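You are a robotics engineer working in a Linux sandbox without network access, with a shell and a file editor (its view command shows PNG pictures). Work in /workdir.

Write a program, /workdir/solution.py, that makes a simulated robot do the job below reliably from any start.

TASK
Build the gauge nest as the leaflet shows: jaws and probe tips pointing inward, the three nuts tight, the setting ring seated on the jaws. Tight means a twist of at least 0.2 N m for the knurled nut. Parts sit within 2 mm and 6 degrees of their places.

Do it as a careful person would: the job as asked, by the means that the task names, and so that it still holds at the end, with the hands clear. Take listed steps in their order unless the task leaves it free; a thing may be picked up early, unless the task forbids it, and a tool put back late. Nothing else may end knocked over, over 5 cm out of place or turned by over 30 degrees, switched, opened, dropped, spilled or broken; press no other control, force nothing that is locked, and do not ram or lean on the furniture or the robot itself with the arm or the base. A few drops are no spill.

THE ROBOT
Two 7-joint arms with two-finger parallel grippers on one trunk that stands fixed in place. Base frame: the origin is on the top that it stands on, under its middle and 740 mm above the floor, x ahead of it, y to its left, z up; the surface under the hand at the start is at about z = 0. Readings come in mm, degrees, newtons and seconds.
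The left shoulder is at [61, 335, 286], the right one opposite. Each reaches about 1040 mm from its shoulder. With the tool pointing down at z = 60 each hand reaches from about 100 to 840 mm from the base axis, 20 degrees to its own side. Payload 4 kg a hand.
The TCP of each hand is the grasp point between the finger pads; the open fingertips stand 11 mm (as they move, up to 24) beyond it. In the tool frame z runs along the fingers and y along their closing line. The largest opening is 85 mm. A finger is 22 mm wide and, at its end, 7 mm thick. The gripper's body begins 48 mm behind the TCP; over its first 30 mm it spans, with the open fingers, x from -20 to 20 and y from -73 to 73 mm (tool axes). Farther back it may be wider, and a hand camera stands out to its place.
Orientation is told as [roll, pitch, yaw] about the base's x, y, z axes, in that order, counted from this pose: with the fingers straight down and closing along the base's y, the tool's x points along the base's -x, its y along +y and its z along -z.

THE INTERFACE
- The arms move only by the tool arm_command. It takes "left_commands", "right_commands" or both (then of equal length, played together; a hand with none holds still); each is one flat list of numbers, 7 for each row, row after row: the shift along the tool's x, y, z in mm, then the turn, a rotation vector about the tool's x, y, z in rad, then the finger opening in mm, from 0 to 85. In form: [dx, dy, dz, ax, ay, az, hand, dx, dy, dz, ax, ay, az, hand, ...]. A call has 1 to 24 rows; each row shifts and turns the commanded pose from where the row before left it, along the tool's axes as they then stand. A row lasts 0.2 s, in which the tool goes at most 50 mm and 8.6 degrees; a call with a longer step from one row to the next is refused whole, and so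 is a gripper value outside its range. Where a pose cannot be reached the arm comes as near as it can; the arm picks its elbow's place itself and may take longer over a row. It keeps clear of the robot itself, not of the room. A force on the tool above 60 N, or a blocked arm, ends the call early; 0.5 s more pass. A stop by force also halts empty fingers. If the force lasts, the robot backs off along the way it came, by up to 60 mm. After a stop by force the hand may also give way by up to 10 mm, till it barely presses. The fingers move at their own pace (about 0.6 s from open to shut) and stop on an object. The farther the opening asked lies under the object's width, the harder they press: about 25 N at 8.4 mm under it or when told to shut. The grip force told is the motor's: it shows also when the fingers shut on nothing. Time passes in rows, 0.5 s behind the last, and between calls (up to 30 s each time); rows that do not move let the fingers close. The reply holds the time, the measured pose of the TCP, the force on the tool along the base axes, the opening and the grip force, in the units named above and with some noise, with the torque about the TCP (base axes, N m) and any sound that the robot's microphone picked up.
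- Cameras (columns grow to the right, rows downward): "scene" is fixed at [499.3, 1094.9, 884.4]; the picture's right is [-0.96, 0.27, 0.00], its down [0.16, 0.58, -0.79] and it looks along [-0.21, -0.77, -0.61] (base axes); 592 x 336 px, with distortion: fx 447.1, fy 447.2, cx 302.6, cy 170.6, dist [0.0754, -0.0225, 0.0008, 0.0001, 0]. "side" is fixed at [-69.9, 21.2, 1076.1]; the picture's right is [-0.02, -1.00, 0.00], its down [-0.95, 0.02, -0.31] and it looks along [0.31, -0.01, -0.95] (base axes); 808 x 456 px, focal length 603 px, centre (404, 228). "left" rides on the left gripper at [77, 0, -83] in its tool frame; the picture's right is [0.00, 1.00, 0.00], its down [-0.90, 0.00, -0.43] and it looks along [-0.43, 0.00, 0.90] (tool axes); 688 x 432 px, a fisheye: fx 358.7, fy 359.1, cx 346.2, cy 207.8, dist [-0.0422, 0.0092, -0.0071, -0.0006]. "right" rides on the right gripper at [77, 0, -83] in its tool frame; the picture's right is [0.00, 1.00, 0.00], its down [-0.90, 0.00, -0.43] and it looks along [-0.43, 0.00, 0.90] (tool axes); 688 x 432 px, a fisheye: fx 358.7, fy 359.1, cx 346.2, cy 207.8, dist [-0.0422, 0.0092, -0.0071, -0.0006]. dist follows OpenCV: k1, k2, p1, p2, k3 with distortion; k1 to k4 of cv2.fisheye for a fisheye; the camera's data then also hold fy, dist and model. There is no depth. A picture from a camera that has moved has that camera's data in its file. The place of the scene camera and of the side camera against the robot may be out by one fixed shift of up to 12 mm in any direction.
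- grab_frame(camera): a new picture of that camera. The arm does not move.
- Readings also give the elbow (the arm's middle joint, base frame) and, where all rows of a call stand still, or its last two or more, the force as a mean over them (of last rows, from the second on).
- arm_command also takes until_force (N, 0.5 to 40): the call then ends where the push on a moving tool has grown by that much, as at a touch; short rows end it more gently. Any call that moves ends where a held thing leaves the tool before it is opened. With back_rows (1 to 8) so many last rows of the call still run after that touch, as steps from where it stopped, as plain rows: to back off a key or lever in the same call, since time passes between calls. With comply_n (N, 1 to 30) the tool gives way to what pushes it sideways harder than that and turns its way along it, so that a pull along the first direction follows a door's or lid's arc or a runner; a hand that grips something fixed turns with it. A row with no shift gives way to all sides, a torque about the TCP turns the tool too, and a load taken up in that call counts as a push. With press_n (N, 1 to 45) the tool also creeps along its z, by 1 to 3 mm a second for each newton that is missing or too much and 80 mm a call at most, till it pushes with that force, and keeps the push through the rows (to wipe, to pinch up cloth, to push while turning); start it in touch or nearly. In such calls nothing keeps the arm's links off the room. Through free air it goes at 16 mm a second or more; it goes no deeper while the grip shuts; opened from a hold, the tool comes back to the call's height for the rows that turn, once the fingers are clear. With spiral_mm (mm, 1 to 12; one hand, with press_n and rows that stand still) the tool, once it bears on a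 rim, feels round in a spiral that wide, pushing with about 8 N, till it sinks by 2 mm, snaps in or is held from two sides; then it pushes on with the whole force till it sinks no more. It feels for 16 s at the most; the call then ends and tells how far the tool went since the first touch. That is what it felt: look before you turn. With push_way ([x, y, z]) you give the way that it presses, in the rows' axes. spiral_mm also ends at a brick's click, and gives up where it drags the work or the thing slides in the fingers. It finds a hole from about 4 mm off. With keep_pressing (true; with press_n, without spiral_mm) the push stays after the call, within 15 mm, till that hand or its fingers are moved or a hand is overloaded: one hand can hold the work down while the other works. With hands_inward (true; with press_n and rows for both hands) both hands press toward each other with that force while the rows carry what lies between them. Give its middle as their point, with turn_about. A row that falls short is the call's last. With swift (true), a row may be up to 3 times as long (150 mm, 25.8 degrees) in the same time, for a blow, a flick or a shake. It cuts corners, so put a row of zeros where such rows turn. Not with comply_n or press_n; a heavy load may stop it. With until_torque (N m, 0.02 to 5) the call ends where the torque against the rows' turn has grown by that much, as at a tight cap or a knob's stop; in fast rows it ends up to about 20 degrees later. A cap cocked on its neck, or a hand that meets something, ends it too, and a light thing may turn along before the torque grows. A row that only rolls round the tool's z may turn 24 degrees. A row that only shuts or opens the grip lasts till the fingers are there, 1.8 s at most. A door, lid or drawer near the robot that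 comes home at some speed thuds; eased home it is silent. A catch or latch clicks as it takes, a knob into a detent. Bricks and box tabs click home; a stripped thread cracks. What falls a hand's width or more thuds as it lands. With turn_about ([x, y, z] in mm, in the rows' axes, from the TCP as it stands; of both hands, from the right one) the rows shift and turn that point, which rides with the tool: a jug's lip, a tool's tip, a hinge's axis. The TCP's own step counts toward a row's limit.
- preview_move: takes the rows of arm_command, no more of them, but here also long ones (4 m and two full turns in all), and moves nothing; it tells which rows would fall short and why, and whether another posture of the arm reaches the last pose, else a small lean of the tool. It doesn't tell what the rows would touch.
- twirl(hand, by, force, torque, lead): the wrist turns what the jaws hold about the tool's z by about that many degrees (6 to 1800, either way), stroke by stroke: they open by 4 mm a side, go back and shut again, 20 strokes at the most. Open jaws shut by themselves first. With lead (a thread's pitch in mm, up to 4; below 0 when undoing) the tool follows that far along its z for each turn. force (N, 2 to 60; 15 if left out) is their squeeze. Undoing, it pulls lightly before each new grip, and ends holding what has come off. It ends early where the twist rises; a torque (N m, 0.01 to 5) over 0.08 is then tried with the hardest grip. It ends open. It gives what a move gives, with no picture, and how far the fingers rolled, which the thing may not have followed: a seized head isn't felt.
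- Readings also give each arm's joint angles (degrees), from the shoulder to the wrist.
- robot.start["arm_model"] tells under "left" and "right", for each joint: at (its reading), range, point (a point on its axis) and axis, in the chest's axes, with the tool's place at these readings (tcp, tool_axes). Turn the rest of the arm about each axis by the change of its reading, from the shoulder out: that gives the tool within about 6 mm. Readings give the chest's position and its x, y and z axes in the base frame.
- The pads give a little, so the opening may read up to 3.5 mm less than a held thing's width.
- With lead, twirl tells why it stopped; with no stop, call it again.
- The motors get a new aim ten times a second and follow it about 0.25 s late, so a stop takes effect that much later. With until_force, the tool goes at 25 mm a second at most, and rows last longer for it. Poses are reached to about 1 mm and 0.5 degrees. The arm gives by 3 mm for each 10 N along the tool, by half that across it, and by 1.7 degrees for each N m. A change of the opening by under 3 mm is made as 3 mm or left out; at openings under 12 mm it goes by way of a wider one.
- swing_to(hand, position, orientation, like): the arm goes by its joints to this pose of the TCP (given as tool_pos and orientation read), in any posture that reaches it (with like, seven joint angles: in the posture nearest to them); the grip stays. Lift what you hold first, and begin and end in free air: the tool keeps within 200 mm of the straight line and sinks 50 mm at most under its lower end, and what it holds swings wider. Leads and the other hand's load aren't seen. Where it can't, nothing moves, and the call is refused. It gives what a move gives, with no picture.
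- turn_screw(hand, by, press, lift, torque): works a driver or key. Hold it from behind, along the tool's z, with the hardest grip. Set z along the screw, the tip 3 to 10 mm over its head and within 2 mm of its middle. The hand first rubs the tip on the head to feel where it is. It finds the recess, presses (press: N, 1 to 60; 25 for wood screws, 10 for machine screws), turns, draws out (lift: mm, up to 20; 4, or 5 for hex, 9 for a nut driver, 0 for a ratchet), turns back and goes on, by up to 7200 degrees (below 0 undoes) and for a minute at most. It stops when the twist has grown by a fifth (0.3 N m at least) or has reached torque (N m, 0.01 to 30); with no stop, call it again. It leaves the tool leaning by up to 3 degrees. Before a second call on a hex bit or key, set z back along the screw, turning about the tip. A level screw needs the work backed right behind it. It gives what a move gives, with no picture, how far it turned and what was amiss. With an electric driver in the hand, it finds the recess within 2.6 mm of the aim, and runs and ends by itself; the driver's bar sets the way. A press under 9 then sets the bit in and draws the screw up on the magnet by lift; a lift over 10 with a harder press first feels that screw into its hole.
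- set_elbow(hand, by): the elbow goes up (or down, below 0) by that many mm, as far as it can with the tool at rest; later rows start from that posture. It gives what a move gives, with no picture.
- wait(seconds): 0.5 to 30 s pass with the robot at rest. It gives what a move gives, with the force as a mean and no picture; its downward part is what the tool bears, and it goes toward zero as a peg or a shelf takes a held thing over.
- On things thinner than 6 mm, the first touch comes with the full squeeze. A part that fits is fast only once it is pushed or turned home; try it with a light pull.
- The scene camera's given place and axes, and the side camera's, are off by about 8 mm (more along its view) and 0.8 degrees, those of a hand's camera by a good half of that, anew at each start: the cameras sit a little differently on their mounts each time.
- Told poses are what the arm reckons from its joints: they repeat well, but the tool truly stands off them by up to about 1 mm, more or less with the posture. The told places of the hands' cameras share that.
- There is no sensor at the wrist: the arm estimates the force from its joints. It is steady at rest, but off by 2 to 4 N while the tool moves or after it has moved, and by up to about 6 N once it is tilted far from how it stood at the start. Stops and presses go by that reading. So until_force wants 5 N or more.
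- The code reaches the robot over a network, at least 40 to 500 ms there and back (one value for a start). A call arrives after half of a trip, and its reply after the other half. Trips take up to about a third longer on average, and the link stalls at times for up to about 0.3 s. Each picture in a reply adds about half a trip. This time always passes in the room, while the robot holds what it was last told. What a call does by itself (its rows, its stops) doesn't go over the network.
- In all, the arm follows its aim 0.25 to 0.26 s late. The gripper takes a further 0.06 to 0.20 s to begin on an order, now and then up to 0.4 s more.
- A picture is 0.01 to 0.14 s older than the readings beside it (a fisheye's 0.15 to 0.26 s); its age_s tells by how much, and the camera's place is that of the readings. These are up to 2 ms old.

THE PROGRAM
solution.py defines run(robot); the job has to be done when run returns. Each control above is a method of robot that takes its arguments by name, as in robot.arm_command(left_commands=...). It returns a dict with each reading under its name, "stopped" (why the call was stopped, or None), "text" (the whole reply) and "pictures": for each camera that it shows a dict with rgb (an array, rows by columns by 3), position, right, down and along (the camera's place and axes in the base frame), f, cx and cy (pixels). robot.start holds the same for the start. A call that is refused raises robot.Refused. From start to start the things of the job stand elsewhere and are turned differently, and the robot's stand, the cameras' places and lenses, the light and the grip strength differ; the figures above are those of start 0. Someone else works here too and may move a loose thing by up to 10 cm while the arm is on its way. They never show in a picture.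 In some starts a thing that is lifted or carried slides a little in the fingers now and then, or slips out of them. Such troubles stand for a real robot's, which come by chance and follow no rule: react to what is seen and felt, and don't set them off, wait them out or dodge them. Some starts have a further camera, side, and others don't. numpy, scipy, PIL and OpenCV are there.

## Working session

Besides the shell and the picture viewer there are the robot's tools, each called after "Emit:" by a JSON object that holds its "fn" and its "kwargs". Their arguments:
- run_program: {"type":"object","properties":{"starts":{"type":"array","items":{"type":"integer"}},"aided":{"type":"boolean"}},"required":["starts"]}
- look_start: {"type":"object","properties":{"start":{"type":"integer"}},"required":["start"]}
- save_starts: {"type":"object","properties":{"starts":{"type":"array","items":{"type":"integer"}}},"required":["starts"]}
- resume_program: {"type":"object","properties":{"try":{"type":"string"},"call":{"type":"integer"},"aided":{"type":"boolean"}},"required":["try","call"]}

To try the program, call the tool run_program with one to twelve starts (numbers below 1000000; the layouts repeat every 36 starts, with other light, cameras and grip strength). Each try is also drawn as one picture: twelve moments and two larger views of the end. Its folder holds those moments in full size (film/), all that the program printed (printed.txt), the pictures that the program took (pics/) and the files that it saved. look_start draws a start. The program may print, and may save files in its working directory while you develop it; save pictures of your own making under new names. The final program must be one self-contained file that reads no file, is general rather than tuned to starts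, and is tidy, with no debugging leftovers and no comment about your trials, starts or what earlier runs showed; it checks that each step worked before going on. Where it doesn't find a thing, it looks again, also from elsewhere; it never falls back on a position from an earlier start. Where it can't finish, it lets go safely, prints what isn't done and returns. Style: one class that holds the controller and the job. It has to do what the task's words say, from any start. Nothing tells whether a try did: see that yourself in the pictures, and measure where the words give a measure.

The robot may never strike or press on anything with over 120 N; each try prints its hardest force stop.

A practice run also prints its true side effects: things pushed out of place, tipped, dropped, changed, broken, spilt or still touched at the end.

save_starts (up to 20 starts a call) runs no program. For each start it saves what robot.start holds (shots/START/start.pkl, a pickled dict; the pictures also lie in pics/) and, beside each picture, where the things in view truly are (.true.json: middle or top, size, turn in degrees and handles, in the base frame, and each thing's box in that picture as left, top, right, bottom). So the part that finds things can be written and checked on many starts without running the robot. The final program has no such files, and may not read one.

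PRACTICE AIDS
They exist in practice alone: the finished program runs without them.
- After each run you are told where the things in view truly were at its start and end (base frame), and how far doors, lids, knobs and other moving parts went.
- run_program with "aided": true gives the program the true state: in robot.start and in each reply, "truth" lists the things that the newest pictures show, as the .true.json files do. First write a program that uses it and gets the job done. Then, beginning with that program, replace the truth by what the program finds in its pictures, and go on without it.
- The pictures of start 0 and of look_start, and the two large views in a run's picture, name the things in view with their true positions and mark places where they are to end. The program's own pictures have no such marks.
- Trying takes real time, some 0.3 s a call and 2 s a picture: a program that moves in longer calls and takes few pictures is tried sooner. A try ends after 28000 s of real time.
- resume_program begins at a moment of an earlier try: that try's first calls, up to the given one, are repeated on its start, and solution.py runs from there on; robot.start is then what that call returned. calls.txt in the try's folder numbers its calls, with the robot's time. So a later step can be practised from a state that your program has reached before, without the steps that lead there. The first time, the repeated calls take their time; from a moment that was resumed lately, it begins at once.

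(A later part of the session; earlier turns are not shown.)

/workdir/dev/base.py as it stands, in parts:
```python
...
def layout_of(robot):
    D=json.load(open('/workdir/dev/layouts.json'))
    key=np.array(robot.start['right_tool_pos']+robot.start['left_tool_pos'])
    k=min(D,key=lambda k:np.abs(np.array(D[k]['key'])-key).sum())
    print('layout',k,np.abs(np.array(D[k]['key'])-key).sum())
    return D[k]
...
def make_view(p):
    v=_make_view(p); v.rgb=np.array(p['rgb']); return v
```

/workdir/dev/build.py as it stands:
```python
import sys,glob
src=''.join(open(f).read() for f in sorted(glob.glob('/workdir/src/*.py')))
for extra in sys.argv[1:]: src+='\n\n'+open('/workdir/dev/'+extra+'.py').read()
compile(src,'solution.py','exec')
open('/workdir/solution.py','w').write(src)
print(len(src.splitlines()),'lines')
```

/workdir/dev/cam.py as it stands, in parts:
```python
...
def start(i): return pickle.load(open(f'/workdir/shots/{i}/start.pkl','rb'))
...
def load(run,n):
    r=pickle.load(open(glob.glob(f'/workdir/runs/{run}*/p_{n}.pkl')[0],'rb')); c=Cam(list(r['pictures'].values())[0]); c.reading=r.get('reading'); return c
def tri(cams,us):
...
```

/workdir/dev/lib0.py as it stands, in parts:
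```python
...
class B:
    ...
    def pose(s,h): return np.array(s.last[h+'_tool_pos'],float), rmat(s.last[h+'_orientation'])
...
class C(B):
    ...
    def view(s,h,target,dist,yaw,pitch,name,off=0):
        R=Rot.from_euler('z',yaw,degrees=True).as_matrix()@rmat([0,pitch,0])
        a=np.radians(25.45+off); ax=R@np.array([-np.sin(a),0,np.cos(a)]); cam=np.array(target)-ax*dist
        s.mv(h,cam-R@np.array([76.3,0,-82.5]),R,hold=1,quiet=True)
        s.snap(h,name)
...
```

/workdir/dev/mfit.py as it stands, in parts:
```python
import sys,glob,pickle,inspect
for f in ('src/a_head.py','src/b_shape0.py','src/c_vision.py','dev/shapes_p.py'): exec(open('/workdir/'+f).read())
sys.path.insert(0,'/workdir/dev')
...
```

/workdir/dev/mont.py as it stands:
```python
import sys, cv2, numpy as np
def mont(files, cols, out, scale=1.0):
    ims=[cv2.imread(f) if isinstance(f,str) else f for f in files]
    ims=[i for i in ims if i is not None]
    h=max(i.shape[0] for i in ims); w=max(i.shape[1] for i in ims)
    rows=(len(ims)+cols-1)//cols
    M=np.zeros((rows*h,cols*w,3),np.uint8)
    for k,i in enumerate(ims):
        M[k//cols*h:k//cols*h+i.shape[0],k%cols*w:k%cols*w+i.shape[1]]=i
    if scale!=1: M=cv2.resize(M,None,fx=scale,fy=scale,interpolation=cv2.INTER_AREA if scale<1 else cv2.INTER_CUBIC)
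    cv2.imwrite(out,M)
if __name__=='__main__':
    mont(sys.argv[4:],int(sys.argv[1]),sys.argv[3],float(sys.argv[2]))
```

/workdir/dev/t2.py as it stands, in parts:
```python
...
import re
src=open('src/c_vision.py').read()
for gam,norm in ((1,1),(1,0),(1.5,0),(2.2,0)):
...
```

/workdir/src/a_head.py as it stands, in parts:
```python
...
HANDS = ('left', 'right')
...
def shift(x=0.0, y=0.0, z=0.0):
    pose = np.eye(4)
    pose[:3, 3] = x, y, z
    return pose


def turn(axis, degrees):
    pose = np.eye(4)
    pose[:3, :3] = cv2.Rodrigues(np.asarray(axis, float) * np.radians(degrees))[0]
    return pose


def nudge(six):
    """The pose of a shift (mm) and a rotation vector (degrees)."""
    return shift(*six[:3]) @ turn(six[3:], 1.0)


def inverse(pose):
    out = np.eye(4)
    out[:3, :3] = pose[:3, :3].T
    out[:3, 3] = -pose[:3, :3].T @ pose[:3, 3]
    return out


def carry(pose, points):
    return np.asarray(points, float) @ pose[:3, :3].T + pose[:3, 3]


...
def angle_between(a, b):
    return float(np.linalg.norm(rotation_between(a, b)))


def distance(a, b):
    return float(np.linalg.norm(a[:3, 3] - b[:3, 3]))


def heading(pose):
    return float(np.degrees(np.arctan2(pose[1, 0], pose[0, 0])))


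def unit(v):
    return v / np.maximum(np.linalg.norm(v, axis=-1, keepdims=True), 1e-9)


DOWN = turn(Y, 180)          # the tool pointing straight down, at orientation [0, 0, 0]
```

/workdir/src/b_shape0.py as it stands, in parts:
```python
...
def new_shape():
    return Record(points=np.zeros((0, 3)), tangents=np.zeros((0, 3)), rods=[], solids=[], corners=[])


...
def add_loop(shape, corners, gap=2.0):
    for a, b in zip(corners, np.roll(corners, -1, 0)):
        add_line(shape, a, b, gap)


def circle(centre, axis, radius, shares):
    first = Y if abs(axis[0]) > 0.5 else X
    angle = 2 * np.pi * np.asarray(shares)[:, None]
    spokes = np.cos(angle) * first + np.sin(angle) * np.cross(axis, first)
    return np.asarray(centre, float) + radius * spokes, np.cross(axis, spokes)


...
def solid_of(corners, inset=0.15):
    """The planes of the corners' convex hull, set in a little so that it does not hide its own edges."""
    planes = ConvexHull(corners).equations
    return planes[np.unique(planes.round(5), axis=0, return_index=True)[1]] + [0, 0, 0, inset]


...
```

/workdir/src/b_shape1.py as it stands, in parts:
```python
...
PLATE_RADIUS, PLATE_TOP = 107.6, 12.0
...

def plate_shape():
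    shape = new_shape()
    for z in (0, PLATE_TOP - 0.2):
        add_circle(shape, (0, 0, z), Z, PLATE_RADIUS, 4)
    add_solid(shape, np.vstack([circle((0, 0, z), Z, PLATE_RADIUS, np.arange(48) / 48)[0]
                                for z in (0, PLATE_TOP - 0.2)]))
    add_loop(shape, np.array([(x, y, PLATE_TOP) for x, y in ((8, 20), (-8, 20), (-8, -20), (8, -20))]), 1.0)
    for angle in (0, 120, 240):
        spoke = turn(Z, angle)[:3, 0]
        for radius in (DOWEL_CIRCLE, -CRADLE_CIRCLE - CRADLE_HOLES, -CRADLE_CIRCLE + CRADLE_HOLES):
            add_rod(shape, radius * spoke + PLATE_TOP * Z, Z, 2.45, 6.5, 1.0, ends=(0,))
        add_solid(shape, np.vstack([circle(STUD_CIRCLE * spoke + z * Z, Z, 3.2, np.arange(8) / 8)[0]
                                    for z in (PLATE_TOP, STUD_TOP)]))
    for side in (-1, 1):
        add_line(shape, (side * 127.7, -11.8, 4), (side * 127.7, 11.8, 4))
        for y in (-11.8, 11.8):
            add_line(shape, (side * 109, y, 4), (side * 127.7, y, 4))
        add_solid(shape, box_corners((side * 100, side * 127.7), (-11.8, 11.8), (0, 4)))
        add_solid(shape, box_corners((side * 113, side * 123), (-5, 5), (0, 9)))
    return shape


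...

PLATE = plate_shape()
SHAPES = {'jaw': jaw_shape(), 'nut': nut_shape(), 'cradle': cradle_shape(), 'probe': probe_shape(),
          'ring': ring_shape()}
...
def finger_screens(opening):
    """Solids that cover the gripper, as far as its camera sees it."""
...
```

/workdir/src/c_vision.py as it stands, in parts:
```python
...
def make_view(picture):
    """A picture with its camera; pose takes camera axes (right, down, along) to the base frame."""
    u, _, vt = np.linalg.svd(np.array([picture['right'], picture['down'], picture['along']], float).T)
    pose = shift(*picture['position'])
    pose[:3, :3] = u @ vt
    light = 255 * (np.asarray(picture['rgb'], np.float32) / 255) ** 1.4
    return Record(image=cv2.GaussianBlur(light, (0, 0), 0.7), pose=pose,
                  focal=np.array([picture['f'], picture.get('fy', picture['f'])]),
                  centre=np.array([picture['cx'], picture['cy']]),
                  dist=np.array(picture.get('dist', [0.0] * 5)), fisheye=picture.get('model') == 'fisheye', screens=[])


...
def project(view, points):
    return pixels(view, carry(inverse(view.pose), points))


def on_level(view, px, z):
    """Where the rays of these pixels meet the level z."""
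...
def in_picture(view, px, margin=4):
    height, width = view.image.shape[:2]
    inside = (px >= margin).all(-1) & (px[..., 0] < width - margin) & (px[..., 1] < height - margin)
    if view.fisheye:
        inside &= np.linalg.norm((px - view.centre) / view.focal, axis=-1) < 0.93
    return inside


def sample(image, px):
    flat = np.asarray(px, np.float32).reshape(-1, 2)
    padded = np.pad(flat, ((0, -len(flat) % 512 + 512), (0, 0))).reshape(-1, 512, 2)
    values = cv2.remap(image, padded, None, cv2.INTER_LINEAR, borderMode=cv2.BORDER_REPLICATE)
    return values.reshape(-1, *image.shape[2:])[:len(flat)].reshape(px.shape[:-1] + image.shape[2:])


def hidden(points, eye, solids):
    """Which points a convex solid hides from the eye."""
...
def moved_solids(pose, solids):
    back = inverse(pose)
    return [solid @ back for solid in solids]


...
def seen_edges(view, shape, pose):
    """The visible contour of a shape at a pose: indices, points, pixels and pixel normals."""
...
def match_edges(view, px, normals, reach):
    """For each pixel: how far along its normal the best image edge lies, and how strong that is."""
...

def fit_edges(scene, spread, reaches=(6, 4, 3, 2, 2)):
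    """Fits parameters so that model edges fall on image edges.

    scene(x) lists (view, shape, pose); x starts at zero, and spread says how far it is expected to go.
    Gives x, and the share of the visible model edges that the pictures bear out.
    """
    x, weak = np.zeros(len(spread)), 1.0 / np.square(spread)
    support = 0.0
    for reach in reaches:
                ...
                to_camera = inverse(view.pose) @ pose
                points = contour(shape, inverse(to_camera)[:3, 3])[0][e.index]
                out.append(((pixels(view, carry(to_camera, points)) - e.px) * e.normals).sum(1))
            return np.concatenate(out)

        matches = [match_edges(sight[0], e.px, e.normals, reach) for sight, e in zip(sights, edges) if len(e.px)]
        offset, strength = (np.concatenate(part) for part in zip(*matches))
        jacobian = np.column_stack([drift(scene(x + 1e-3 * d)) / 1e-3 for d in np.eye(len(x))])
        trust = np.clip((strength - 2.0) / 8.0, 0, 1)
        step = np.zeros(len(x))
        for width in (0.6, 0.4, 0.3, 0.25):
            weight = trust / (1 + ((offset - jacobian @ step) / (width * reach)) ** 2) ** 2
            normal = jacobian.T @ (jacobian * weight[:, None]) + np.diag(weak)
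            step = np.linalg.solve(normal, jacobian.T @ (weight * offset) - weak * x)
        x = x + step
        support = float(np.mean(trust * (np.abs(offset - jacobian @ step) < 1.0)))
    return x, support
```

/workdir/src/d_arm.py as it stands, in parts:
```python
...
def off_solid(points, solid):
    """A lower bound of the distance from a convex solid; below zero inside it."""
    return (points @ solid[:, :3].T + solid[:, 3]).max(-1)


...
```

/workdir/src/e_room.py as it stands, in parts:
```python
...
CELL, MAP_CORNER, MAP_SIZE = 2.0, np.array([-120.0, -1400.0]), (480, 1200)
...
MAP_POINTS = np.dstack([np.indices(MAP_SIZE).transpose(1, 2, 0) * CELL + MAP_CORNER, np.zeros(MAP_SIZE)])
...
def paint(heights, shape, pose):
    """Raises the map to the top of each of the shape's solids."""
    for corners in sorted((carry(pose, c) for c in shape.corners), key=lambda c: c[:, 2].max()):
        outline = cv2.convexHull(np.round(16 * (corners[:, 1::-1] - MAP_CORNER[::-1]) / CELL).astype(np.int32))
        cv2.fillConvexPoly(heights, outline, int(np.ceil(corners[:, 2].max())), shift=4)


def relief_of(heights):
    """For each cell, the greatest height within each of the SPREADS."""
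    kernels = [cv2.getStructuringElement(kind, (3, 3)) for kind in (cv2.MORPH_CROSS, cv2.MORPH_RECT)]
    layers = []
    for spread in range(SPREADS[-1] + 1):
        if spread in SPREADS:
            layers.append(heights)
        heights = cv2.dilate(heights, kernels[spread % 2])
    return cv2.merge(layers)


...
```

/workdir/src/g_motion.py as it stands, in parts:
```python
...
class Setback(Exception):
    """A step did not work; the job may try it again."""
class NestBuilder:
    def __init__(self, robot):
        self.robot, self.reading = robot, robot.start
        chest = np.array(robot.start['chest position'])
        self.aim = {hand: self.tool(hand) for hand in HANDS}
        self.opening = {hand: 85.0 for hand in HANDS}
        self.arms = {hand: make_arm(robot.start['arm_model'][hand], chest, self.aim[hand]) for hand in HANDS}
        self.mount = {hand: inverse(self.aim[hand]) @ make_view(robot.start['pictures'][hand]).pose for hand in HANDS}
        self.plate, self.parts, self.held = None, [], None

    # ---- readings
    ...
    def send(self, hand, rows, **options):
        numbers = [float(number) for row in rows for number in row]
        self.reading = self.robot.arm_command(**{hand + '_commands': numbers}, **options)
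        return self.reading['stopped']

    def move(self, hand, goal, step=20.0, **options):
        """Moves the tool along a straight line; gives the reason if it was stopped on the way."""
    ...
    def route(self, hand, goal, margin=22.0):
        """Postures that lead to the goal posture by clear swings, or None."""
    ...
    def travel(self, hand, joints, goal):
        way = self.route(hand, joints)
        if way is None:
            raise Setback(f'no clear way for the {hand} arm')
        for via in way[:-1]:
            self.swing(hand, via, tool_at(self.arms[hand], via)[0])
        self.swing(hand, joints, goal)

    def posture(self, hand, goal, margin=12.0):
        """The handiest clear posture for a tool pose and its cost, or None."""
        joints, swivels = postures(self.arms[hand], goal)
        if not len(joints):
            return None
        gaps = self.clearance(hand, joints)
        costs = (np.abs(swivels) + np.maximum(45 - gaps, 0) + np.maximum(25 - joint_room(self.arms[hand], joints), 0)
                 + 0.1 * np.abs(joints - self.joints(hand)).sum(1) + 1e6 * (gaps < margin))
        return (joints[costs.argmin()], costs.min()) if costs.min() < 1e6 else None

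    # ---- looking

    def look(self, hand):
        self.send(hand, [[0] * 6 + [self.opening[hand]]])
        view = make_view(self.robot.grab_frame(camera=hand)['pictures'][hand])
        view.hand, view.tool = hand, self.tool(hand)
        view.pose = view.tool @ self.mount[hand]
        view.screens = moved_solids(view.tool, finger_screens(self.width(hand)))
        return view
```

Emit:
{"fn": "resume_program", "kwargs": {"try": "008_start0", "call": 122, "aided": true}}

```text
start 0: the program ran to its end; ended at 376 s after 12 calls; force stops 0; side effects: gn nut0 is still touched; picture: runs/009_start0/film.png
truly, at the start (base frame, mm): stepped jaw middle [428.0, 194.0, 12.0], turned 126.0 degrees; probe cradle middle [431.0, -290.0, 18.0], turned 56.0 degrees; gauge probe middle [246.0, -345.0, 7.0], turned -158.0 degrees; stepped jaw middle [192.0, 165.0, 12.0], turned 24.0 degrees; probe cradle middle [500.0, -349.0, 18.0], turned 125.0 degrees; gauge probe middle [406.0, -203.0, 7.0], turned -166.0 degrees; stepped jaw middle [280.0, 307.0, 12.0], turned -60.0 degrees; probe cradle middle [124.0, 32.0, 18.0], turned 70.0 degrees; gauge probe middle [301.0, -191.0, 7.0], turned 147.0 degrees; setting ring middle [449.0, -109.0, 13.0], turned 128.0 degrees; knurled nut middle [275.0, 3.0, 7.0], turned -21.0 degrees; knurled nut middle [163.0, -347.0, 7.0], turned -158.0 degrees; knurled nut middle [147.0, -235.0, 7.0], turned -50.0 degrees; leaflet middle [587.0, 600.0, 133.0], turned -90.0 degrees; leaflet middle [626.0, 7.0, 133.0], turned -92.0 degrees; rubber boot middle [393.0, 428.0, 35.0], turned 180.0 degrees
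truly, at the end (base frame, mm): stepped jaw middle [428.0, 194.0, 12.0], turned 126.0 degrees; probe cradle middle [377.0, 44.0, 30.0], turned 120.0 degrees; stepped jaw middle [312.0, 66.0, 24.0], turned -120.0 degrees; probe cradle middle [500.0, -349.0, 18.0], turned 125.0 degrees; gauge probe middle [406.0, -203.0, 7.0], turned -166.0 degrees; stepped jaw middle [280.0, 307.0, 12.0], turned -60.0 degrees; probe cradle middle [124.0, 32.0, 18.0], turned 70.0 degrees; gauge probe middle [377.0, 43.0, 39.0], turned -60.0 degrees; setting ring middle [449.0, -109.0, 13.0], turned 128.0 degrees; knurled nut middle [306.0, 56.0, 33.0], turned -47.0 degrees; knurled nut middle [163.0, -347.0, 7.0], turned -158.0 degrees; knurled nut middle [147.0, -235.0, 7.0], turned -50.0 degrees; leaflet middle [626.0, 7.0, 133.0], turned -92.0 degrees; probe rest middle [293.0, -282.0, 11.0], turned -90.0 degrees; steel ball middle [297.0, 417.0, 16.0], turned 180.0 degrees; steel ball middle [263.0, 417.0, 16.0], turned 180.0 degrees
orque': [-0.06, 0.16, 0.13], 'grip_width': 38.4, 'gripper_force': 0.2, 'joint angles': [75.8, 41.4, 30.6, 103.1, -31.6, 45.1, -133.3], 'fingers rolled': 60.0, 'strokes': 1}
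[([306.0, 56.0, 33.0], -47.0)]
{'stopped': 'the grip shut on nothing', 'time': 370.0, 'tool_pos': [308.7, 56.6, 64.2], 'orientation': [2.3, -0.9, 88.6], 'contact_force': [0.4, -0.6, 2.1], 'mean force': [0.95, -0.56, 1.59], 'wrist_torque': [0.03, 0.18, 0.04], 'grip_width': 0.0, 'gripper_force': 20.4, 'joint angles': [73.1, 40.3, 26.9, 102.7, -28.3, 44.4, -122.1], 'fingers rolled': 37.0, 'strokes': 1}
[([306.0, 56.0, 33.0], -47.0)]
{'stopped': None, 'time': 371.2, 'tool_pos': [309.0, 56.8, 64.7], 'orientation': [2.2, -1.0, 88.6], 'contact_force': [1.1, 0.0, 2.8], 'mean force': [0.81, -0.22, 2.24], 'wrist_torque': [-0.03, 0.21, 0.07], 'grip_width': 9.7, 'gripper_force': 0.1, 'joint angles': [73.1, 40.3, 26.9, 102.7, -28.3, 44.5, -122.1], "joints allow a turn about the tool's z of": [80.0, -360.0]}
{'stopped': None, 'time': 372.4, 'tool_pos': [309.2, 57.1, 64.7], 'orientation': [2.2, -1.0, 86.3], 'contact_force': [1.3, -1.0, 4.0], 'mean force': [1.24, -0.93, 3.9], 'wrist_torque': [-0.03, 0.19, 0.08], 'grip_width': 9.9, 'gripper_force': 0.2, 'joint angles': [73.5, 40.3, 27.5, 102.8, -28.9, 44.4, -123.8], "joints allow a turn about the tool's z of": [80.0, -360.0]}
{'stopped': None, 'time': 373.5, 'tool_pos': [309.2, 56.9, 64.7], 'orientation': [2.1, -1.2, 84.0], 'contact_force': [1.3, -0.5, 4.9], 'mean force': [1.23, -0.6, 4.94], 'wrist_torque': [0.2, 0.21, 0.08], 'grip_width': 9.9, 'gripper_force': 0.1, 'joint angles': [73.9, 40.3, 28.1, 103.2, -29.5, 44.2, -125.5], "joints allow a turn about the tool's z of": [80.0, -360.0]}
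{'stopped': None, 'time': 374.7, 'tool_pos': [309.3, 56.7, 64.5], 'orientation': [2.0, -0.9, 81.8], 'contact_force': [-0.5, -1.9, 3.9], 'mean force': [-0.5, -1.99, 4.09], 'wrist_torque': [0.2, -0.01, 0.02], 'grip_width': 9.9, 'gripper_force': 0.0, 'joint angles': [74.4, 40.5, 28.8, 103.0, -29.9, 44.5, -127.5], "joints allow a turn about the tool's z of": [80.0, -360.0]}
{'stopped': None, 'time': 375.8, 'tool_pos': [309.5, 56.9, 64.5], 'orientation': [2.0, -0.9, 79.4], 'contact_force': [-0.1, -1.7, 4.5], 'mean force': [-0.11, -1.71, 4.45], 'wrist_torque': [0.12, -0.06, 0.09], 'grip_width': 9.9, 'gripper_force': 0.0, 'joint angles': [74.8, 40.5, 29.4, 103.2, -30.5, 44.5, -129.4], "joints allow a turn about the tool's z of": [70.0, -360.0]}
[([306.0, 56.0, 33.0], -47.0)]
```

```bash
cd /workdir; cat runs/009*/printed.txt | cut -c1-560
```

```text
{'stopped': 'the twist at the wrist rose to the torque asked for', 'time': 344.8, 'tool_pos': [307.0, 55.6, 60.4], 'orientation': [0.7, -2.0, 134.6], 'contact_force': [0.4, -1.3, 1.9], 'mean force': [0.38, -1.39, 1.82], 'wrist_torque': [0.07, -0.01, 0.09], 'grip_width': 37.5, 'gripper_force': 0.0, 'joint angles': [65.4, 38.9, 14.5, 103.0, -17.2, 40.6, -86.2], 'fingers rolled': 458.0, 'strokes': 6}
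[([306.0, 56.0, 33.0], -47.0)]
{'stopped': None, 'time': 353.0, 'tool_pos': [306.9, 56.4, 60.6], 'orientation': [2.2, -0.2, 74.8], 'contact_force': [0.8, -0.6, -0.5], 'mean force': [1.09, -0.91, 0.49], 'wrist_torque': [-0.06, 0.16, 0.13], 'grip_width': 38.4, 'gripper_force': 0.2, 'joint angles': [75.8, 41.4, 30.6, 103.1, -31.6, 45.1, -133.3], 'fingers rolled': 60.0, 'strokes': 1}
[([306.0, 56.0, 33.0], -47.0)]
{'stopped': 'the grip shut on nothing', 'time': 370.0, 'tool_pos': [308.7, 56.6, 64.2], 'orientation': [2.3, -0.9, 88.6], 'contact_force': [0.4, -0.6, 2.1], 'mean force': [0.95, -0.56, 1.59], 'wrist_torque': [0.03, 0.18, 0.04], 'grip_width': 0.0, 'gripper_force': 20.4, 'joint angles': [73.1, 40.3, 26.9, 102.7, -28.3, 44.4, -122.1], 'fingers rolled': 37.0, 'strokes': 1}
[([306.0, 56.0, 33.0], -47.0)]
{'stopped': None, 'time': 371.2, 'tool_pos': [309.0, 56.8, 64.7], 'orientation': [2.2, -1.0, 88.6], 'contact_force': [1.1, 0.0, 2.8], 'mean force': [0.81, -0.22, 2.24], 'wrist_torque': [-0.03, 0.21, 0.07], 'grip_width': 9.7, 'gripper_force': 0.1, 'joint angles': [73.1, 40.3, 26.9, 102.7, -28.3, 44.5, -122.1], "joints allow a turn about the tool's z of": [80.0, -360.0]}
{'stopped': None, 'time': 372.4, 'tool_pos': [309.2, 57.1, 64.7], 'orientation': [2.2, -1.0, 86.3], 'contact_force': [1.3, -1.0, 4.0], 'mean force': [1.24, -0.93, 3.9], 'wrist_torque': [-0.03, 0.19, 0.08], 'grip_width': 9.9, 'gripper_force': 0.2, 'joint angles': [73.5, 40.3, 27.5, 102.8, -28.9, 44.4, -123.8], "joints allow a turn about the tool's z of": [80.0, -360.0]}
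{'stopped': None, 'time': 373.5, 'tool_pos': [309.2, 56.9, 64.7], 'orientation': [2.1, -1.2, 84.0], 'contact_force': [1.3, -0.5, 4.9], 'mean force': [1.23, -0.6, 4.94], 'wrist_torque': [0.2, 0.21, 0.08], 'grip_width': 9.9, 'gripper_force': 0.1, 'joint angles': [73.9, 40.3, 28.1, 103.2, -29.5, 44.2, -125.5], "joints allow a turn about the tool's z of": [80.0, -360.0]}
{'stopped': None, 'time': 374.7, 'tool_pos': [309.3, 56.7, 64.5], 'orientation': [2.0, -0.9, 81.8], 'contact_force': [-0.5, -1.9, 3.9], 'mean force': [-0.5, -1.99, 4.09], 'wrist_torque': [0.2, -0.01, 0.02], 'grip_width': 9.9, 'gripper_force': 0.0, 'joint angles': [74.4, 40.5, 28.8, 103.0, -29.9, 44.5, -127.5], "joints allow a turn about the tool's z of": [80.0, -360.0]}
{'stopped': None, 'time': 375.8, 'tool_pos': [309.5, 56.9, 64.5], 'orientation': [2.0, -0.9, 79.4], 'contact_force': [-0.1, -1.7, 4.5], 'mean force': [-0.11, -1.71, 4.45], 'wrist_torque': [0.12, -0.06, 0.09], 'grip_width': 9.9, 'gripper_force': 0.0, 'joint angles': [74.8, 40.5, 29.4, 103.2, -30.5, 44.5, -129.4], "joints allow a turn about the tool's z of": [70.0, -360.0]}
[([306.0, 56.0, 33.0], -47.0)]
```

```bash
cd /workdir; cat > dev/env.py <<'E'
import sys,glob,pickle,json,time,os
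for f in sorted(glob.glob('/workdir/src/*.py')): exec(compile(open(f).read(),f,'exec'))
exec(open('/workdir/dev/base.py').read())
sys.path.insert(0,'/workdir/dev')
from mont import mont
from cam import start,truth
LAY=json.load(open('/workdir/dev/layouts.json'))
def tool_of(r,h):
    T=shift(*r[h+'_tool_pos']); T[:3,:3]=Rotation.from_euler('xyz',r[h+'_orientation'],degrees=True).as_matrix(); return T@DOWN
def bgr(v): return np.ascontiguousarray(v.rgb[...,::-1])
E
cat > dev/t7.py <<'E'
exec(open('/workdir/dev/env.py').read())
ims=[]
for i in range(36):
    s=start(i)
    for h in HANDS:
        v=make_view(s['pictures'][h]); L=np.log(cv2.GaussianBlur(v.image,(0,0),1.2)+4)
        g=L[...,1]-(L[...,0]+L[...,2])/2; b=L[...,2]-L[...,0]; m=v.image.mean(2)>25
        H=np.histogram2d(g[m],b[m],bins=100,range=((-.15,.25),(-.6,.4)))[0]
        im=cv2.applyColorMap(np.clip(np.log1p(H)*30,0,255).astype(np.uint8),cv2.COLORMAP_INFERNO)[::-1]
        im=cv2.resize(im,None,fx=1.3,fy=1.3); cv2.putText(im,f'{i}{h[0]}',(2,12),0,.4,(255,255,255)); ims.append(im)
mont(ims,12,'v/m.png')
E
python3 dev/t7.py
```

```text
(no output)
```

View /workdir/v/m.png

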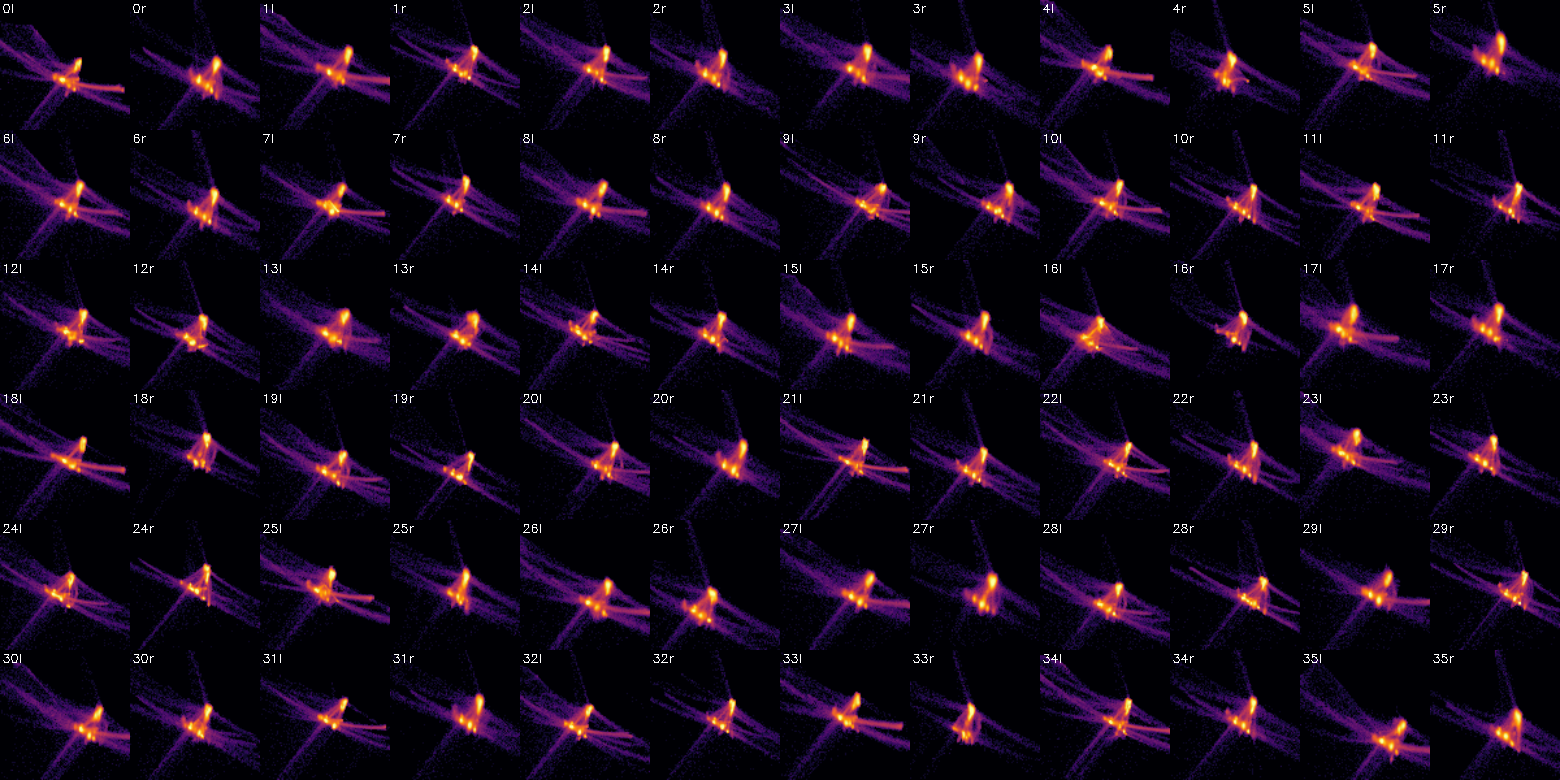

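```bash
cd /workdir; cat > src/f_find.py <<'E'
# ---------------------------------------------------------------- colours

def chroma_of(view):
    """For each pixel: how green and how blue it is, whatever its brightness."""
    light = np.log(cv2.GaussianBlur(view.image, (0, 0), 0.8) + 4)
    return light @ np.array([[-0.7, 1.0, -0.3], [-1.0, 0.0, 1.0]], np.float32).T


def bench_tint(view):
    """The bench's chroma in this camera: that of the greenest large surface in a wide view."""
    chroma = chroma_of(view)[view.image.mean(2) > 25]
    counts, greens, blues = np.histogram2d(*chroma.T, bins=120, range=((-0.3, 0.3), (-0.8, 0.8)))
    counts = cv2.GaussianBlur(counts, (0, 0), 1.5)
    peaks = np.argwhere((counts == cv2.dilate(counts, np.ones((7, 7)))) & (counts > 0.08 * counts.max()))
    green, blue = peaks[peaks[:, 0].argmax()]
    return np.array([greens[green:green + 2].mean(), blues[blue:blue + 2].mean()], np.float32)


def ramp(values, zero, one):
    return np.clip((values - zero) / (one - zero), 0, 1)


def colours_of(view, tint):
    """For each pixel, from 0 to 1: how much it looks like the bench and like each of the parts' colours."""
    green, blue = cv2.split(chroma_of(view) - tint)
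    bench = ramp(green, -0.055, -0.03) * ramp(green, 0.09, 0.06) * ramp(np.abs(blue), 0.16, 0.1)
    return {'bench': bench * ramp(view.image.mean(2), 8, 16),
            'brass': ramp(blue, -0.35, -0.7) * ramp(green, -0.6, -0.4) * ramp(green, 0.3, 0.15),
            'blue': ramp(blue, 0.25, 0.6),
            'green': ramp(green, 0.08, 0.2) * ramp(blue, 0.15, 0.0),
            'grey': ramp(green, -0.03, -0.055) * ramp(np.abs(blue + 0.04), 0.3, 0.2)}


E
cat > dev/t8.py <<'E'
exec(open('/workdir/dev/env.py').read())
ims=[]
for i,h in [(0,'right'),(1,'left'),(4,'right'),(7,'right'),(13,'right'),(16,'left'),(25,'right'),(28,'right'),(30,'left')]:
    s=start(i); v=make_view(s['pictures'][h]); t=bench_tint(v); C=colours_of(v,t)
    im=(C['bench'][...,None]*[255,255,255]+C['brass'][...,None]*[0,180,255]+C['blue'][...,None]*[255,0,0]+C['green'][...,None]*[0,255,0]+C['grey'][...,None]*[90,60,90]).clip(0,255).astype(np.uint8)
    ims.append(im[:330])
mont(ims,3,'v/m.png',0.85)
for i in range(36):
    s=start(i); print(i,*[(bench_tint(make_view(s['pictures'][h]))*100).round() for h in HANDS],end='; ')
E
python3 dev/t8.py
```

```text
0 [6. 1.] [6. 6.]; 1 [10.  9.] [11.  6.]; 2 [10.  6.] [ 7. -3.]; 3 [10.  7.] [ 5. -7.]; 4 [ 7. -6.] [  4. -11.]; 5 [ 9. -5.] [11. -5.]; 6 [8. 2.] [6. 5.]; 7 [7. 3.] [ 9. -1.]; 8 [7. 3.] [ 6. -1.]; 9 [11. 19.] [10. 17.]; 10 [8. 1.] [8. 5.]; 11 [ 6. -1.] [9. 9.]; 12 [9. 5.] [ 6. -3.]; 13 [8. 5.] [7. 6.]; 14 [ 7. -3.] [ 6. -5.]; 15 [ 5. -6.] [ 6. -2.]; 16 [  3. -13.] [ 6. -3.]; 17 [  5. -19.] [ 8. -6.]; 18 [10.  5.] [10. -1.]; 19 [5. 3.] [5. 2.]; 20 [10. 13.] [10. 11.]; 21 [9. 6.] [ 5. -3.]; 22 [9. 9.] [8. 5.]; 23 [  8. -17.] [  7. -10.]; 24 [ 5. -5.] [10. -1.]; 25 [ 7. -5.] [ 7. -1.]; 26 [6. 7.] [ -0. -11.]; 27 [ 9. 10.] [7. 3.]; 28 [4. 1.] [ 8. 13.];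 29 [9. 9.] [10. 13.]; 30 [ 8. 15.] [6. 1.]; 31 [10.  5.] [10.  9.]; 32 [ 5. -7.] [9. 3.]; 33 [ 9. -1.] [  4. -13.]; 34 [10.  9.] [9. 5.]; 35 [ 5. 19.] [6. 7.]; 
```

View /workdir/v/m.png

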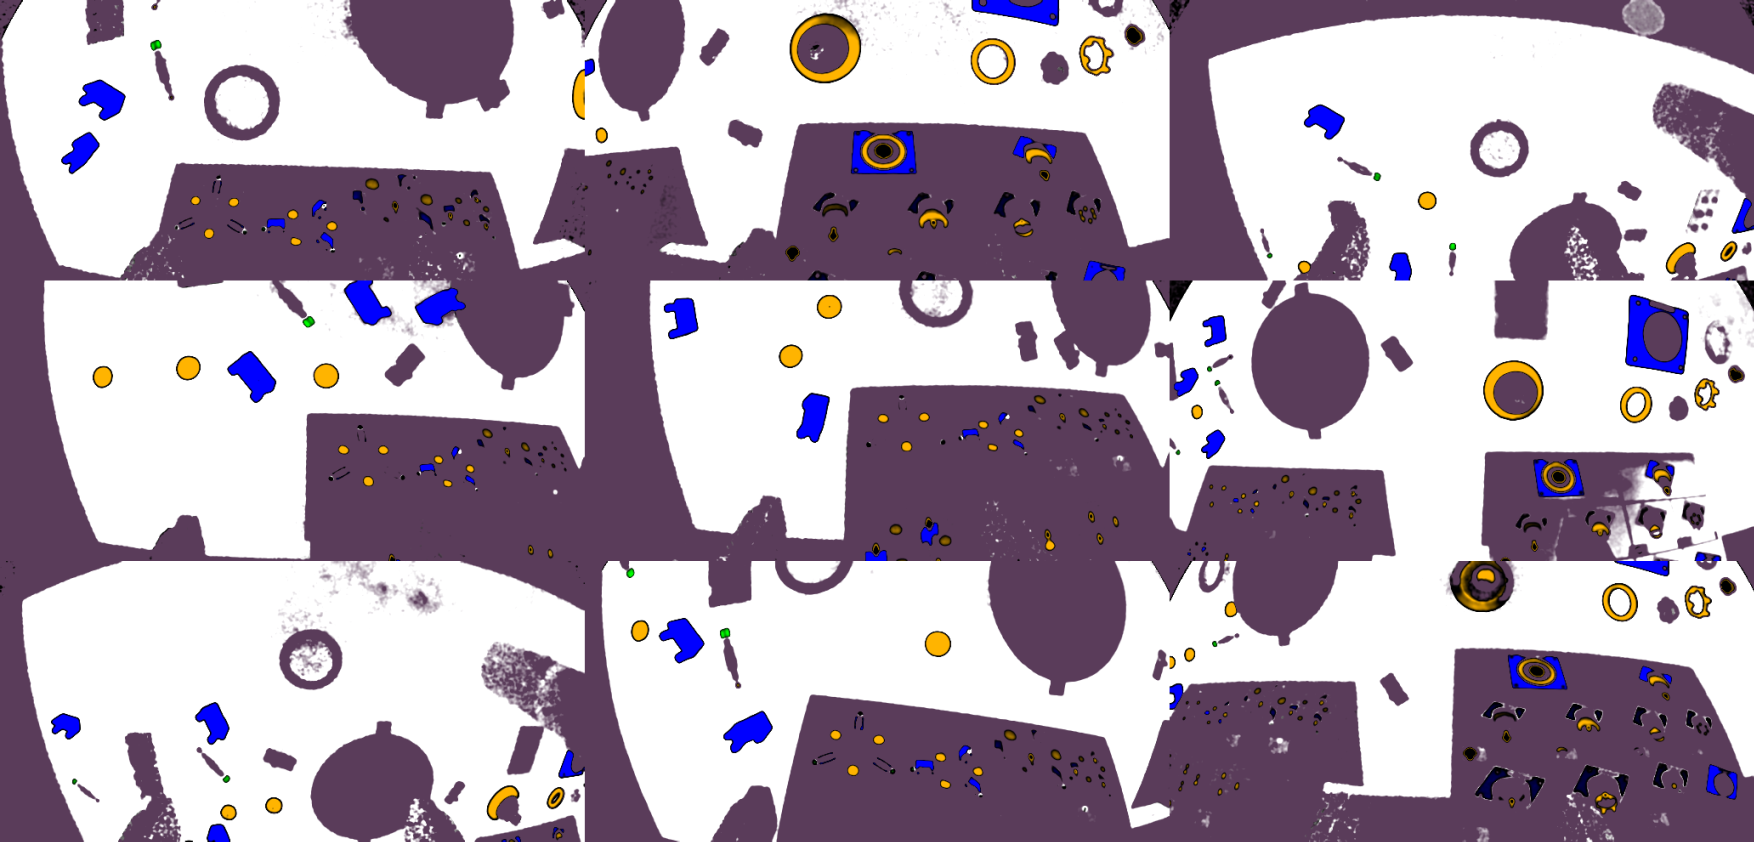

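```bash
cd /workdir; python3 - <<'E'
p='src/c_vision.py'; s=open(p).read()
s=s.replace("""    return Record(image=cv2.GaussianBlur(light, (0, 0), 0.7), pose=pose,
""","""    return Record(image=cv2.GaussianBlur(light, (0, 0), 0.7), clipped=light.max(2) > 250, pose=pose,
""")
s=s.replace('''def fit_edges(''','''def edge_support(view, shape, pose):
    """The share of a shape's visible edges that the picture bears out."""
    edges = seen_edges(view, shape, pose)
    if len(edges.px) < 12:
        return 0.0
    offset, strength = match_edges(view, edges.px, edges.normals, 2)
    return float(np.mean(ramp(strength, 2, 10) * (np.abs(offset) < 1.2)))


def fit_edges(''').replace("trust = np.clip((strength - 2.0) / 8.0, 0, 1)","trust = ramp(strength, 2, 10)")
open(p,'w').write(s)
p='src/a_head.py'; s=open(p).read()
s=s.replace('''DOWN = turn''','''def ramp(values, zero, one):
    return np.clip((values - zero) / (one - zero), 0, 1)


DOWN = turn''')
open(p,'w').write(s)
p='src/f_find.py'; s=open(p).read()
s=s.replace('''def ramp(values, zero, one):
    return np.clip((values - zero) / (one - zero), 0, 1)


''','').replace("[view.image.mean(2) > 25]","[(view.image.mean(2) > 25) & ~view.clipped]").replace("ramp(view.image.mean(2), 8, 16),","ramp(view.image.mean(2), 8, 16) * ~view.clipped,")
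s+='''def open_pixels(view):
    """Which pixels the gripper and the robot's own body leave free."""
    height, width = view.clipped.shape
    px = np.dstack(np.meshgrid(np.arange(1.5, width, 4), np.arange(1.5, height, 4)))
    points = on_level(view, px, 0.0).reshape(-1, 3)
    free = in_picture(view, px, 1) & ~hidden(points, view.pose[:3, 3], view.screens).reshape(px.shape[:2])
    return cv2.resize(free.astype(np.float32), (width, height), interpolation=cv2.INTER_LINEAR)


def seen_on_map(view):
    """Which cells of the map the view shows well, and which it shows to be bare bench."""
    px, rays = project(view, MAP_POINTS), view.pose[:3, 3] - MAP_POINTS
    ranges = np.linalg.norm(rays, axis=-1)
    shown = in_picture(view, px) & (sample(view.free, px) > 0.9) & (rays[..., 2] > 0.55 * ranges)
    bench = cv2.morphologyEx(view.colours['bench'], cv2.MORPH_OPEN, np.ones((5, 5)))
    return shown & (ranges < 580) & (rays[..., 2] > 0.68 * ranges), shown & (sample(bench, px) > 0.5)


def round_kernel(inner, outer, cell):
    reach = int(outer / cell)
    radius = cell * np.hypot(*np.mgrid[-reach:reach + 1, -reach:reach + 1])
    inside = (radius >= inner) & (radius <= outer)
    return (inside / inside.sum()).astype(np.float32)


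def find_plate(seen, bare):
    """The middle of the large disc with bare bench around it, or None."""
    disc = cv2.filter2D((seen & ~bare).astype(np.float32), -1, round_kernel(0, PLATE_RADIUS - 6, CELL))
    rim = cv2.filter2D(bare.astype(np.float32), -1, round_kernel(PLATE_RADIUS + 4, PLATE_RADIUS + 30, CELL))
    best = np.unravel_index((disc + rim).argmax(), MAP_SIZE)
    return MAP_POINTS[best] if disc[best] > 0.8 and rim[best] > 0.55 else None


'''
open(p,'w').write(s)
p='src/e_room.py'; s=open(p).read()
s=s.replace('''def relief_of(''','''def square(side):
    return np.ones((int(side / CELL) | 1,) * 2, np.uint8)


def bench_extent(bare, shoulders):
    """The least and greatest x and y to which the bench is known to reach; walls may stand right behind."""
    solid = cv2.morphologyEx(bare.astype(np.uint8), cv2.MORPH_OPEN, square(30))
    known = np.vstack([MAP_POINTS[solid > 0], shoulders - 100, shoulders + 100, (640, 0, 0)])
    return known[:, :2].min(0), known[:, :2].max(0)


def unknown_heights(clear, extent):
    """Safe heights for all that is not known to be clear: small things are low, large ones lean back."""
    x, y, taken = MAP_POINTS[..., 0], MAP_POINTS[..., 1], (~clear).astype(np.uint8)
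    taken = cv2.morphologyEx(taken, cv2.MORPH_OPEN, square(8))
    low = np.minimum(24 + 1.5 * CELL * cv2.distanceTransform(taken, cv2.DIST_L2, 3), 75)
    large = cv2.dilate(cv2.morphologyEx(taken, cv2.MORPH_OPEN, square(130)), square(30)) & taken
    foot = np.maximum.accumulate(np.where(large, 130, np.maximum(x, 130)), axis=0)
    heights = taken * np.where(large & (x > 130), np.minimum(8 + 2.1 * (x - foot), 280), low)
    return np.where((y < extent[0][1]) | (y > extent[1][1]) | (x > extent[1][0]), 2000, heights).astype(np.int16)


def relief_of(''')
open(p,'w').write(s)
p='src/g_motion.py'; s=open(p).read()
s=s.replace('''        self.mount = {hand: inverse(self.aim[hand]) @ make_view(robot.start['pictures'][hand]).pose for hand in HANDS}
        self.plate, self.parts, self.held = None, [], None
''','''        self.shoulders = np.array([self.arms[hand].shoulder for hand in HANDS])
        self.pillars = [TRUNK_BAR, TRUNK_FOOT] + [
            solid_of(np.vstack([circle(top * [1, 1, k], Z, 52, np.arange(8) / 8)[0] for k in (0, 1.2)]))
            for top in self.shoulders]
        self.mount, self.tint, self.calibrated, self.parked = {}, {}, set(), {}
        self.plate, self.parts, self.held, self.views = None, [], None, []
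        for hand in HANDS:
            view = make_view(robot.start['pictures'][hand])
            self.mount[hand], self.tint[hand] = inverse(self.aim[hand]) @ view.pose, bench_tint(view)
            self.views.append(self.study(hand, view))
        self.redraw_map()
''')
s=s[:s.index('    # ---- looking')]
s+='''    def park(self, hand):
        """Takes an arm as far out to its own side as the room allows."""
        if hand in self.parked and distance(self.parked[hand], self.tool(hand)) < 5:
            return
        base, side = self.arms[hand].shoulder, 1 if hand == 'left' else -1
        for pan in range(80, -1, -10):
            goal = shift(*base[:2], 340) @ turn(Z, side * pan) @ shift(290) @ DOWN
            found = self.posture(hand, goal, 25)
            if found and self.route(hand, found[0]):
                self.travel(hand, found[0], goal)
                self.parked[hand] = goal
                return
        raise Setback(f'no place to park the {hand} arm')

    # ---- looking

    def study(self, hand, view):
        view.hand, view.tool = hand, self.tool(hand)
        view.pose = view.tool @ self.mount[hand]
        view.screens = moved_solids(view.tool, finger_screens(self.width(hand))) + self.pillars
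        view.colours, view.free = colours_of(view, self.tint[hand]), open_pixels(view)
        return view

    def look(self, hand):
        self.send(hand, [[0] * 6 + [self.opening[hand]]])
        return self.study(hand, make_view(self.robot.grab_frame(camera=hand)['pictures'][hand]))

    def inspect(self, hand, point, reach, unlike=()):
        """Goes to look at a point, if it can from another side than the given views; None if it cannot go."""
        options = []
        for yaw, pitch, share in itertools.product(range(0, 360, 30), (0, 17, -15), (1.0, 0.8)):
            tool = turn(Z, yaw) @ turn(Y, pitch) @ DOWN
            tool[:3, 3] = point - carry(tool @ self.mount[hand], share * reach * unit(np.array([0, -0.15, 1])))
            if hidden(point[None] + 5 * Z, (tool @ self.mount[hand])[:3, 3], self.pillars)[0]:
                continue
            found = self.posture(hand, tool, 25)
            if found:
                alike = sum(max(0, 100 - angle_between(view.tool, tool)) for view in unlike)
                options.append((found[1] + 0.5 * abs(pitch) + 100 * (1 - share) + 2 * alike, found[0], tool))
        for _, joints, tool in sorted(options, key=lambda option: option[0])[:5]:
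            if self.route(hand, joints):
                self.travel(hand, joints, tool)
                view = self.look(hand)
                self.chart(view)
                return view
        return None

    # ---- the map

    def chart(self, view):
        seen, bare = seen_on_map(view)
        self.seen |= seen
        self.bare |= bare
        self.update_relief()

    def redraw_map(self):
        """Draws the map anew from the kept views, with the cameras as they are known now."""
        self.seen, self.bare = np.zeros(MAP_SIZE, bool), np.zeros(MAP_SIZE, bool)
        for view in self.views:
            view.pose = view.tool @ self.mount[view.hand]
            seen, bare = seen_on_map(view)
            self.seen |= seen
            self.bare |= bare
        self.update_relief()

    def update_relief(self, without=None):
        known = np.zeros(MAP_SIZE, np.int16)
        if self.plate is not None:
            paint(known, PLATE, self.plate)
        self.extent = bench_extent(self.bare, self.shoulders)
        heights = unknown_heights(self.bare | (cv2.dilate(known, square(24)) > 0), self.extent)
        for part in self.parts:
            if part is not without:
                paint(known, SHAPES[part.kind], part.pose)
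        self.relief = relief_of(np.maximum(heights, known))

    def survey(self, hand):
        """Looks at all of the bench that the hand can reach and that has not been seen well."""
        points, tried = MAP_POINTS[::10, ::10], np.zeros(MAP_SIZE, bool)[::10, ::10]
        within = np.linalg.norm(points[..., :2] - self.arms[hand].shoulder[:2], axis=-1) < 830
        within &= ~np.any([off_solid(points + 5 * Z, pillar) < 10 for pillar in self.pillars], axis=0)
        for _ in range(16):
            near_bench = cv2.dilate(self.bare.astype(np.uint8), square(100))[::10, ::10] > 0
            wanted = within & near_bench & (points[..., 0] > 0) & ~self.seen[::10, ::10] & ~tried
            crowd = cv2.GaussianBlur(wanted.astype(np.float32), (0, 0), 5) * wanted
            if crowd.max() < 0.06:
                return
            point = points[np.unravel_index(crowd.argmax(), crowd.shape)]
            tried |= np.linalg.norm(points - point, axis=-1) < 70
            view = self.inspect(hand, point, 430)
            if view:
                self.views.append(view)
            if self.plate is None and (middle := find_plate(self.seen, self.bare)) is not None:
                self.calibrate(hand, shift(*middle))

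    def calibrate(self, hand, plate):
        """Finds the plate's pose and the camera's true place on the hand, from three sides."""
        views = []
        for reach in (330, 270, 300):
            views += filter(None, [self.inspect(hand, plate[:3, 3], reach, views)])
        self.views += views

        def fit(shape, mount, pose, reaches):
            def unpack(x):
                return mount @ nudge(x[:6]), shift(*x[6:8]) @ pose @ turn(Z, x[8])

            def scene(x):
                camera, place = unpack(x)
                for view in views:
                    view.pose = view.tool @ camera
                return [(view, shape, place) for view in views]
            x, support = fit_edges(scene, (5, 5, 10, 0.8, 0.8, 0.8, 15, 15, 3), reaches)
            scene(x)
            return *unpack(x), support

        mount, plate, _ = fit(PLATE_RIM, self.mount[hand], plate, (22, 16, 12, 8, 5, 3))
        if self.plate is None:
            plate = max((plate @ turn(Z, yaw) for yaw in np.arange(0, 360, 1.5)),
                        key=lambda pose: sum(edge_support(view, PLATE, pose) for view in views[:2]))
        mount, plate, support = fit(PLATE, mount, plate, (5, 4, 3, 2, 2))
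        if len(views) > 1 and support > 0.6:
            self.mount[hand] = mount
            self.calibrated.add(hand)
            self.plate = plate if self.plate is None else self.plate
        self.redraw_map()

'''
open(p,'w').write(s)
p='src/b_shape1.py'; s=open(p).read()
s=s.replace('''def plate_shape():
    shape = new_shape()''','''def rim_shape():
    shape = new_shape()''').replace('''for z in (0, PLATE_TOP - 0.2)]))
    add_loop(shape, np.array([(x, y, PLATE_TOP)''','''for z in (0, PLATE_TOP - 0.2)]))
    return shape


def plate_shape():
    shape = rim_shape()
    add_loop(shape, np.array([(x, y, PLATE_TOP)''').replace("PLATE = plate_shape()","PLATE_RIM, PLATE = rim_shape(), plate_shape()")
open(p,'w').write(s)
E
cat > dev/h2.py <<'E'
class Test(NestBuilder):
    n=0
    def study(self,hand,view):
        v=super().study(hand,view); Test.n+=1
        return v
    def inspect(self,hand,point,reach,unlike=()):
        t=time.process_time(); v=super().inspect(hand,point,reach,unlike)
        print('inspect',hand,point,reach,'->',v.tool[:3,3] if v else None,self.joints(hand),'t',self.reading['time'],'cpu',round(time.process_time()-t,1),'ext',self.extent); return v
    def swing(self,hand,joints,goal):
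        super().swing(hand,joints,goal)
        if 'leant' in self.reading['text']: print(self.reading['text'][-300:])
    def dump(self):
        pickle.dump(dict(views=[dict(rgb=v.rgb,hand=v.hand,tool=v.tool,focal=v.focal,centre=v.centre,dist=v.dist,screens=v.screens) for v in self.views],mount=self.mount,tint=self.tint,plate=self.plate,calibrated=self.calibrated),open('survey.pkl','wb'))
        cv2.imwrite('map.png',np.vstack([np.clip(self.relief[...,0],0,255).astype(np.uint8)[::-1,::-1],(self.seen*100+self.bare*150).astype(np.uint8)[::-1,::-1]]))
def run(robot):
    b=Test(robot); L=layout_of(robot)
    try:
        for h in HANDS:
            if b.aim[h][2,3]<330: b.move(h,shift(z=330-b.aim[h][2,3])@b.aim[h])
        b.park('left'); b.survey('right')
        print('PLATE',b.plate[:3,3],heading(b.plate),L['plate'])
        if L['plate'][1]>0:
            b.park('right'); b.calibrate('left',b.plate); b.survey('left')
        print('calibrated',b.calibrated)
    finally: b.dump()
E
python3 dev/build.py base h2
```

```text
1025 lines
```

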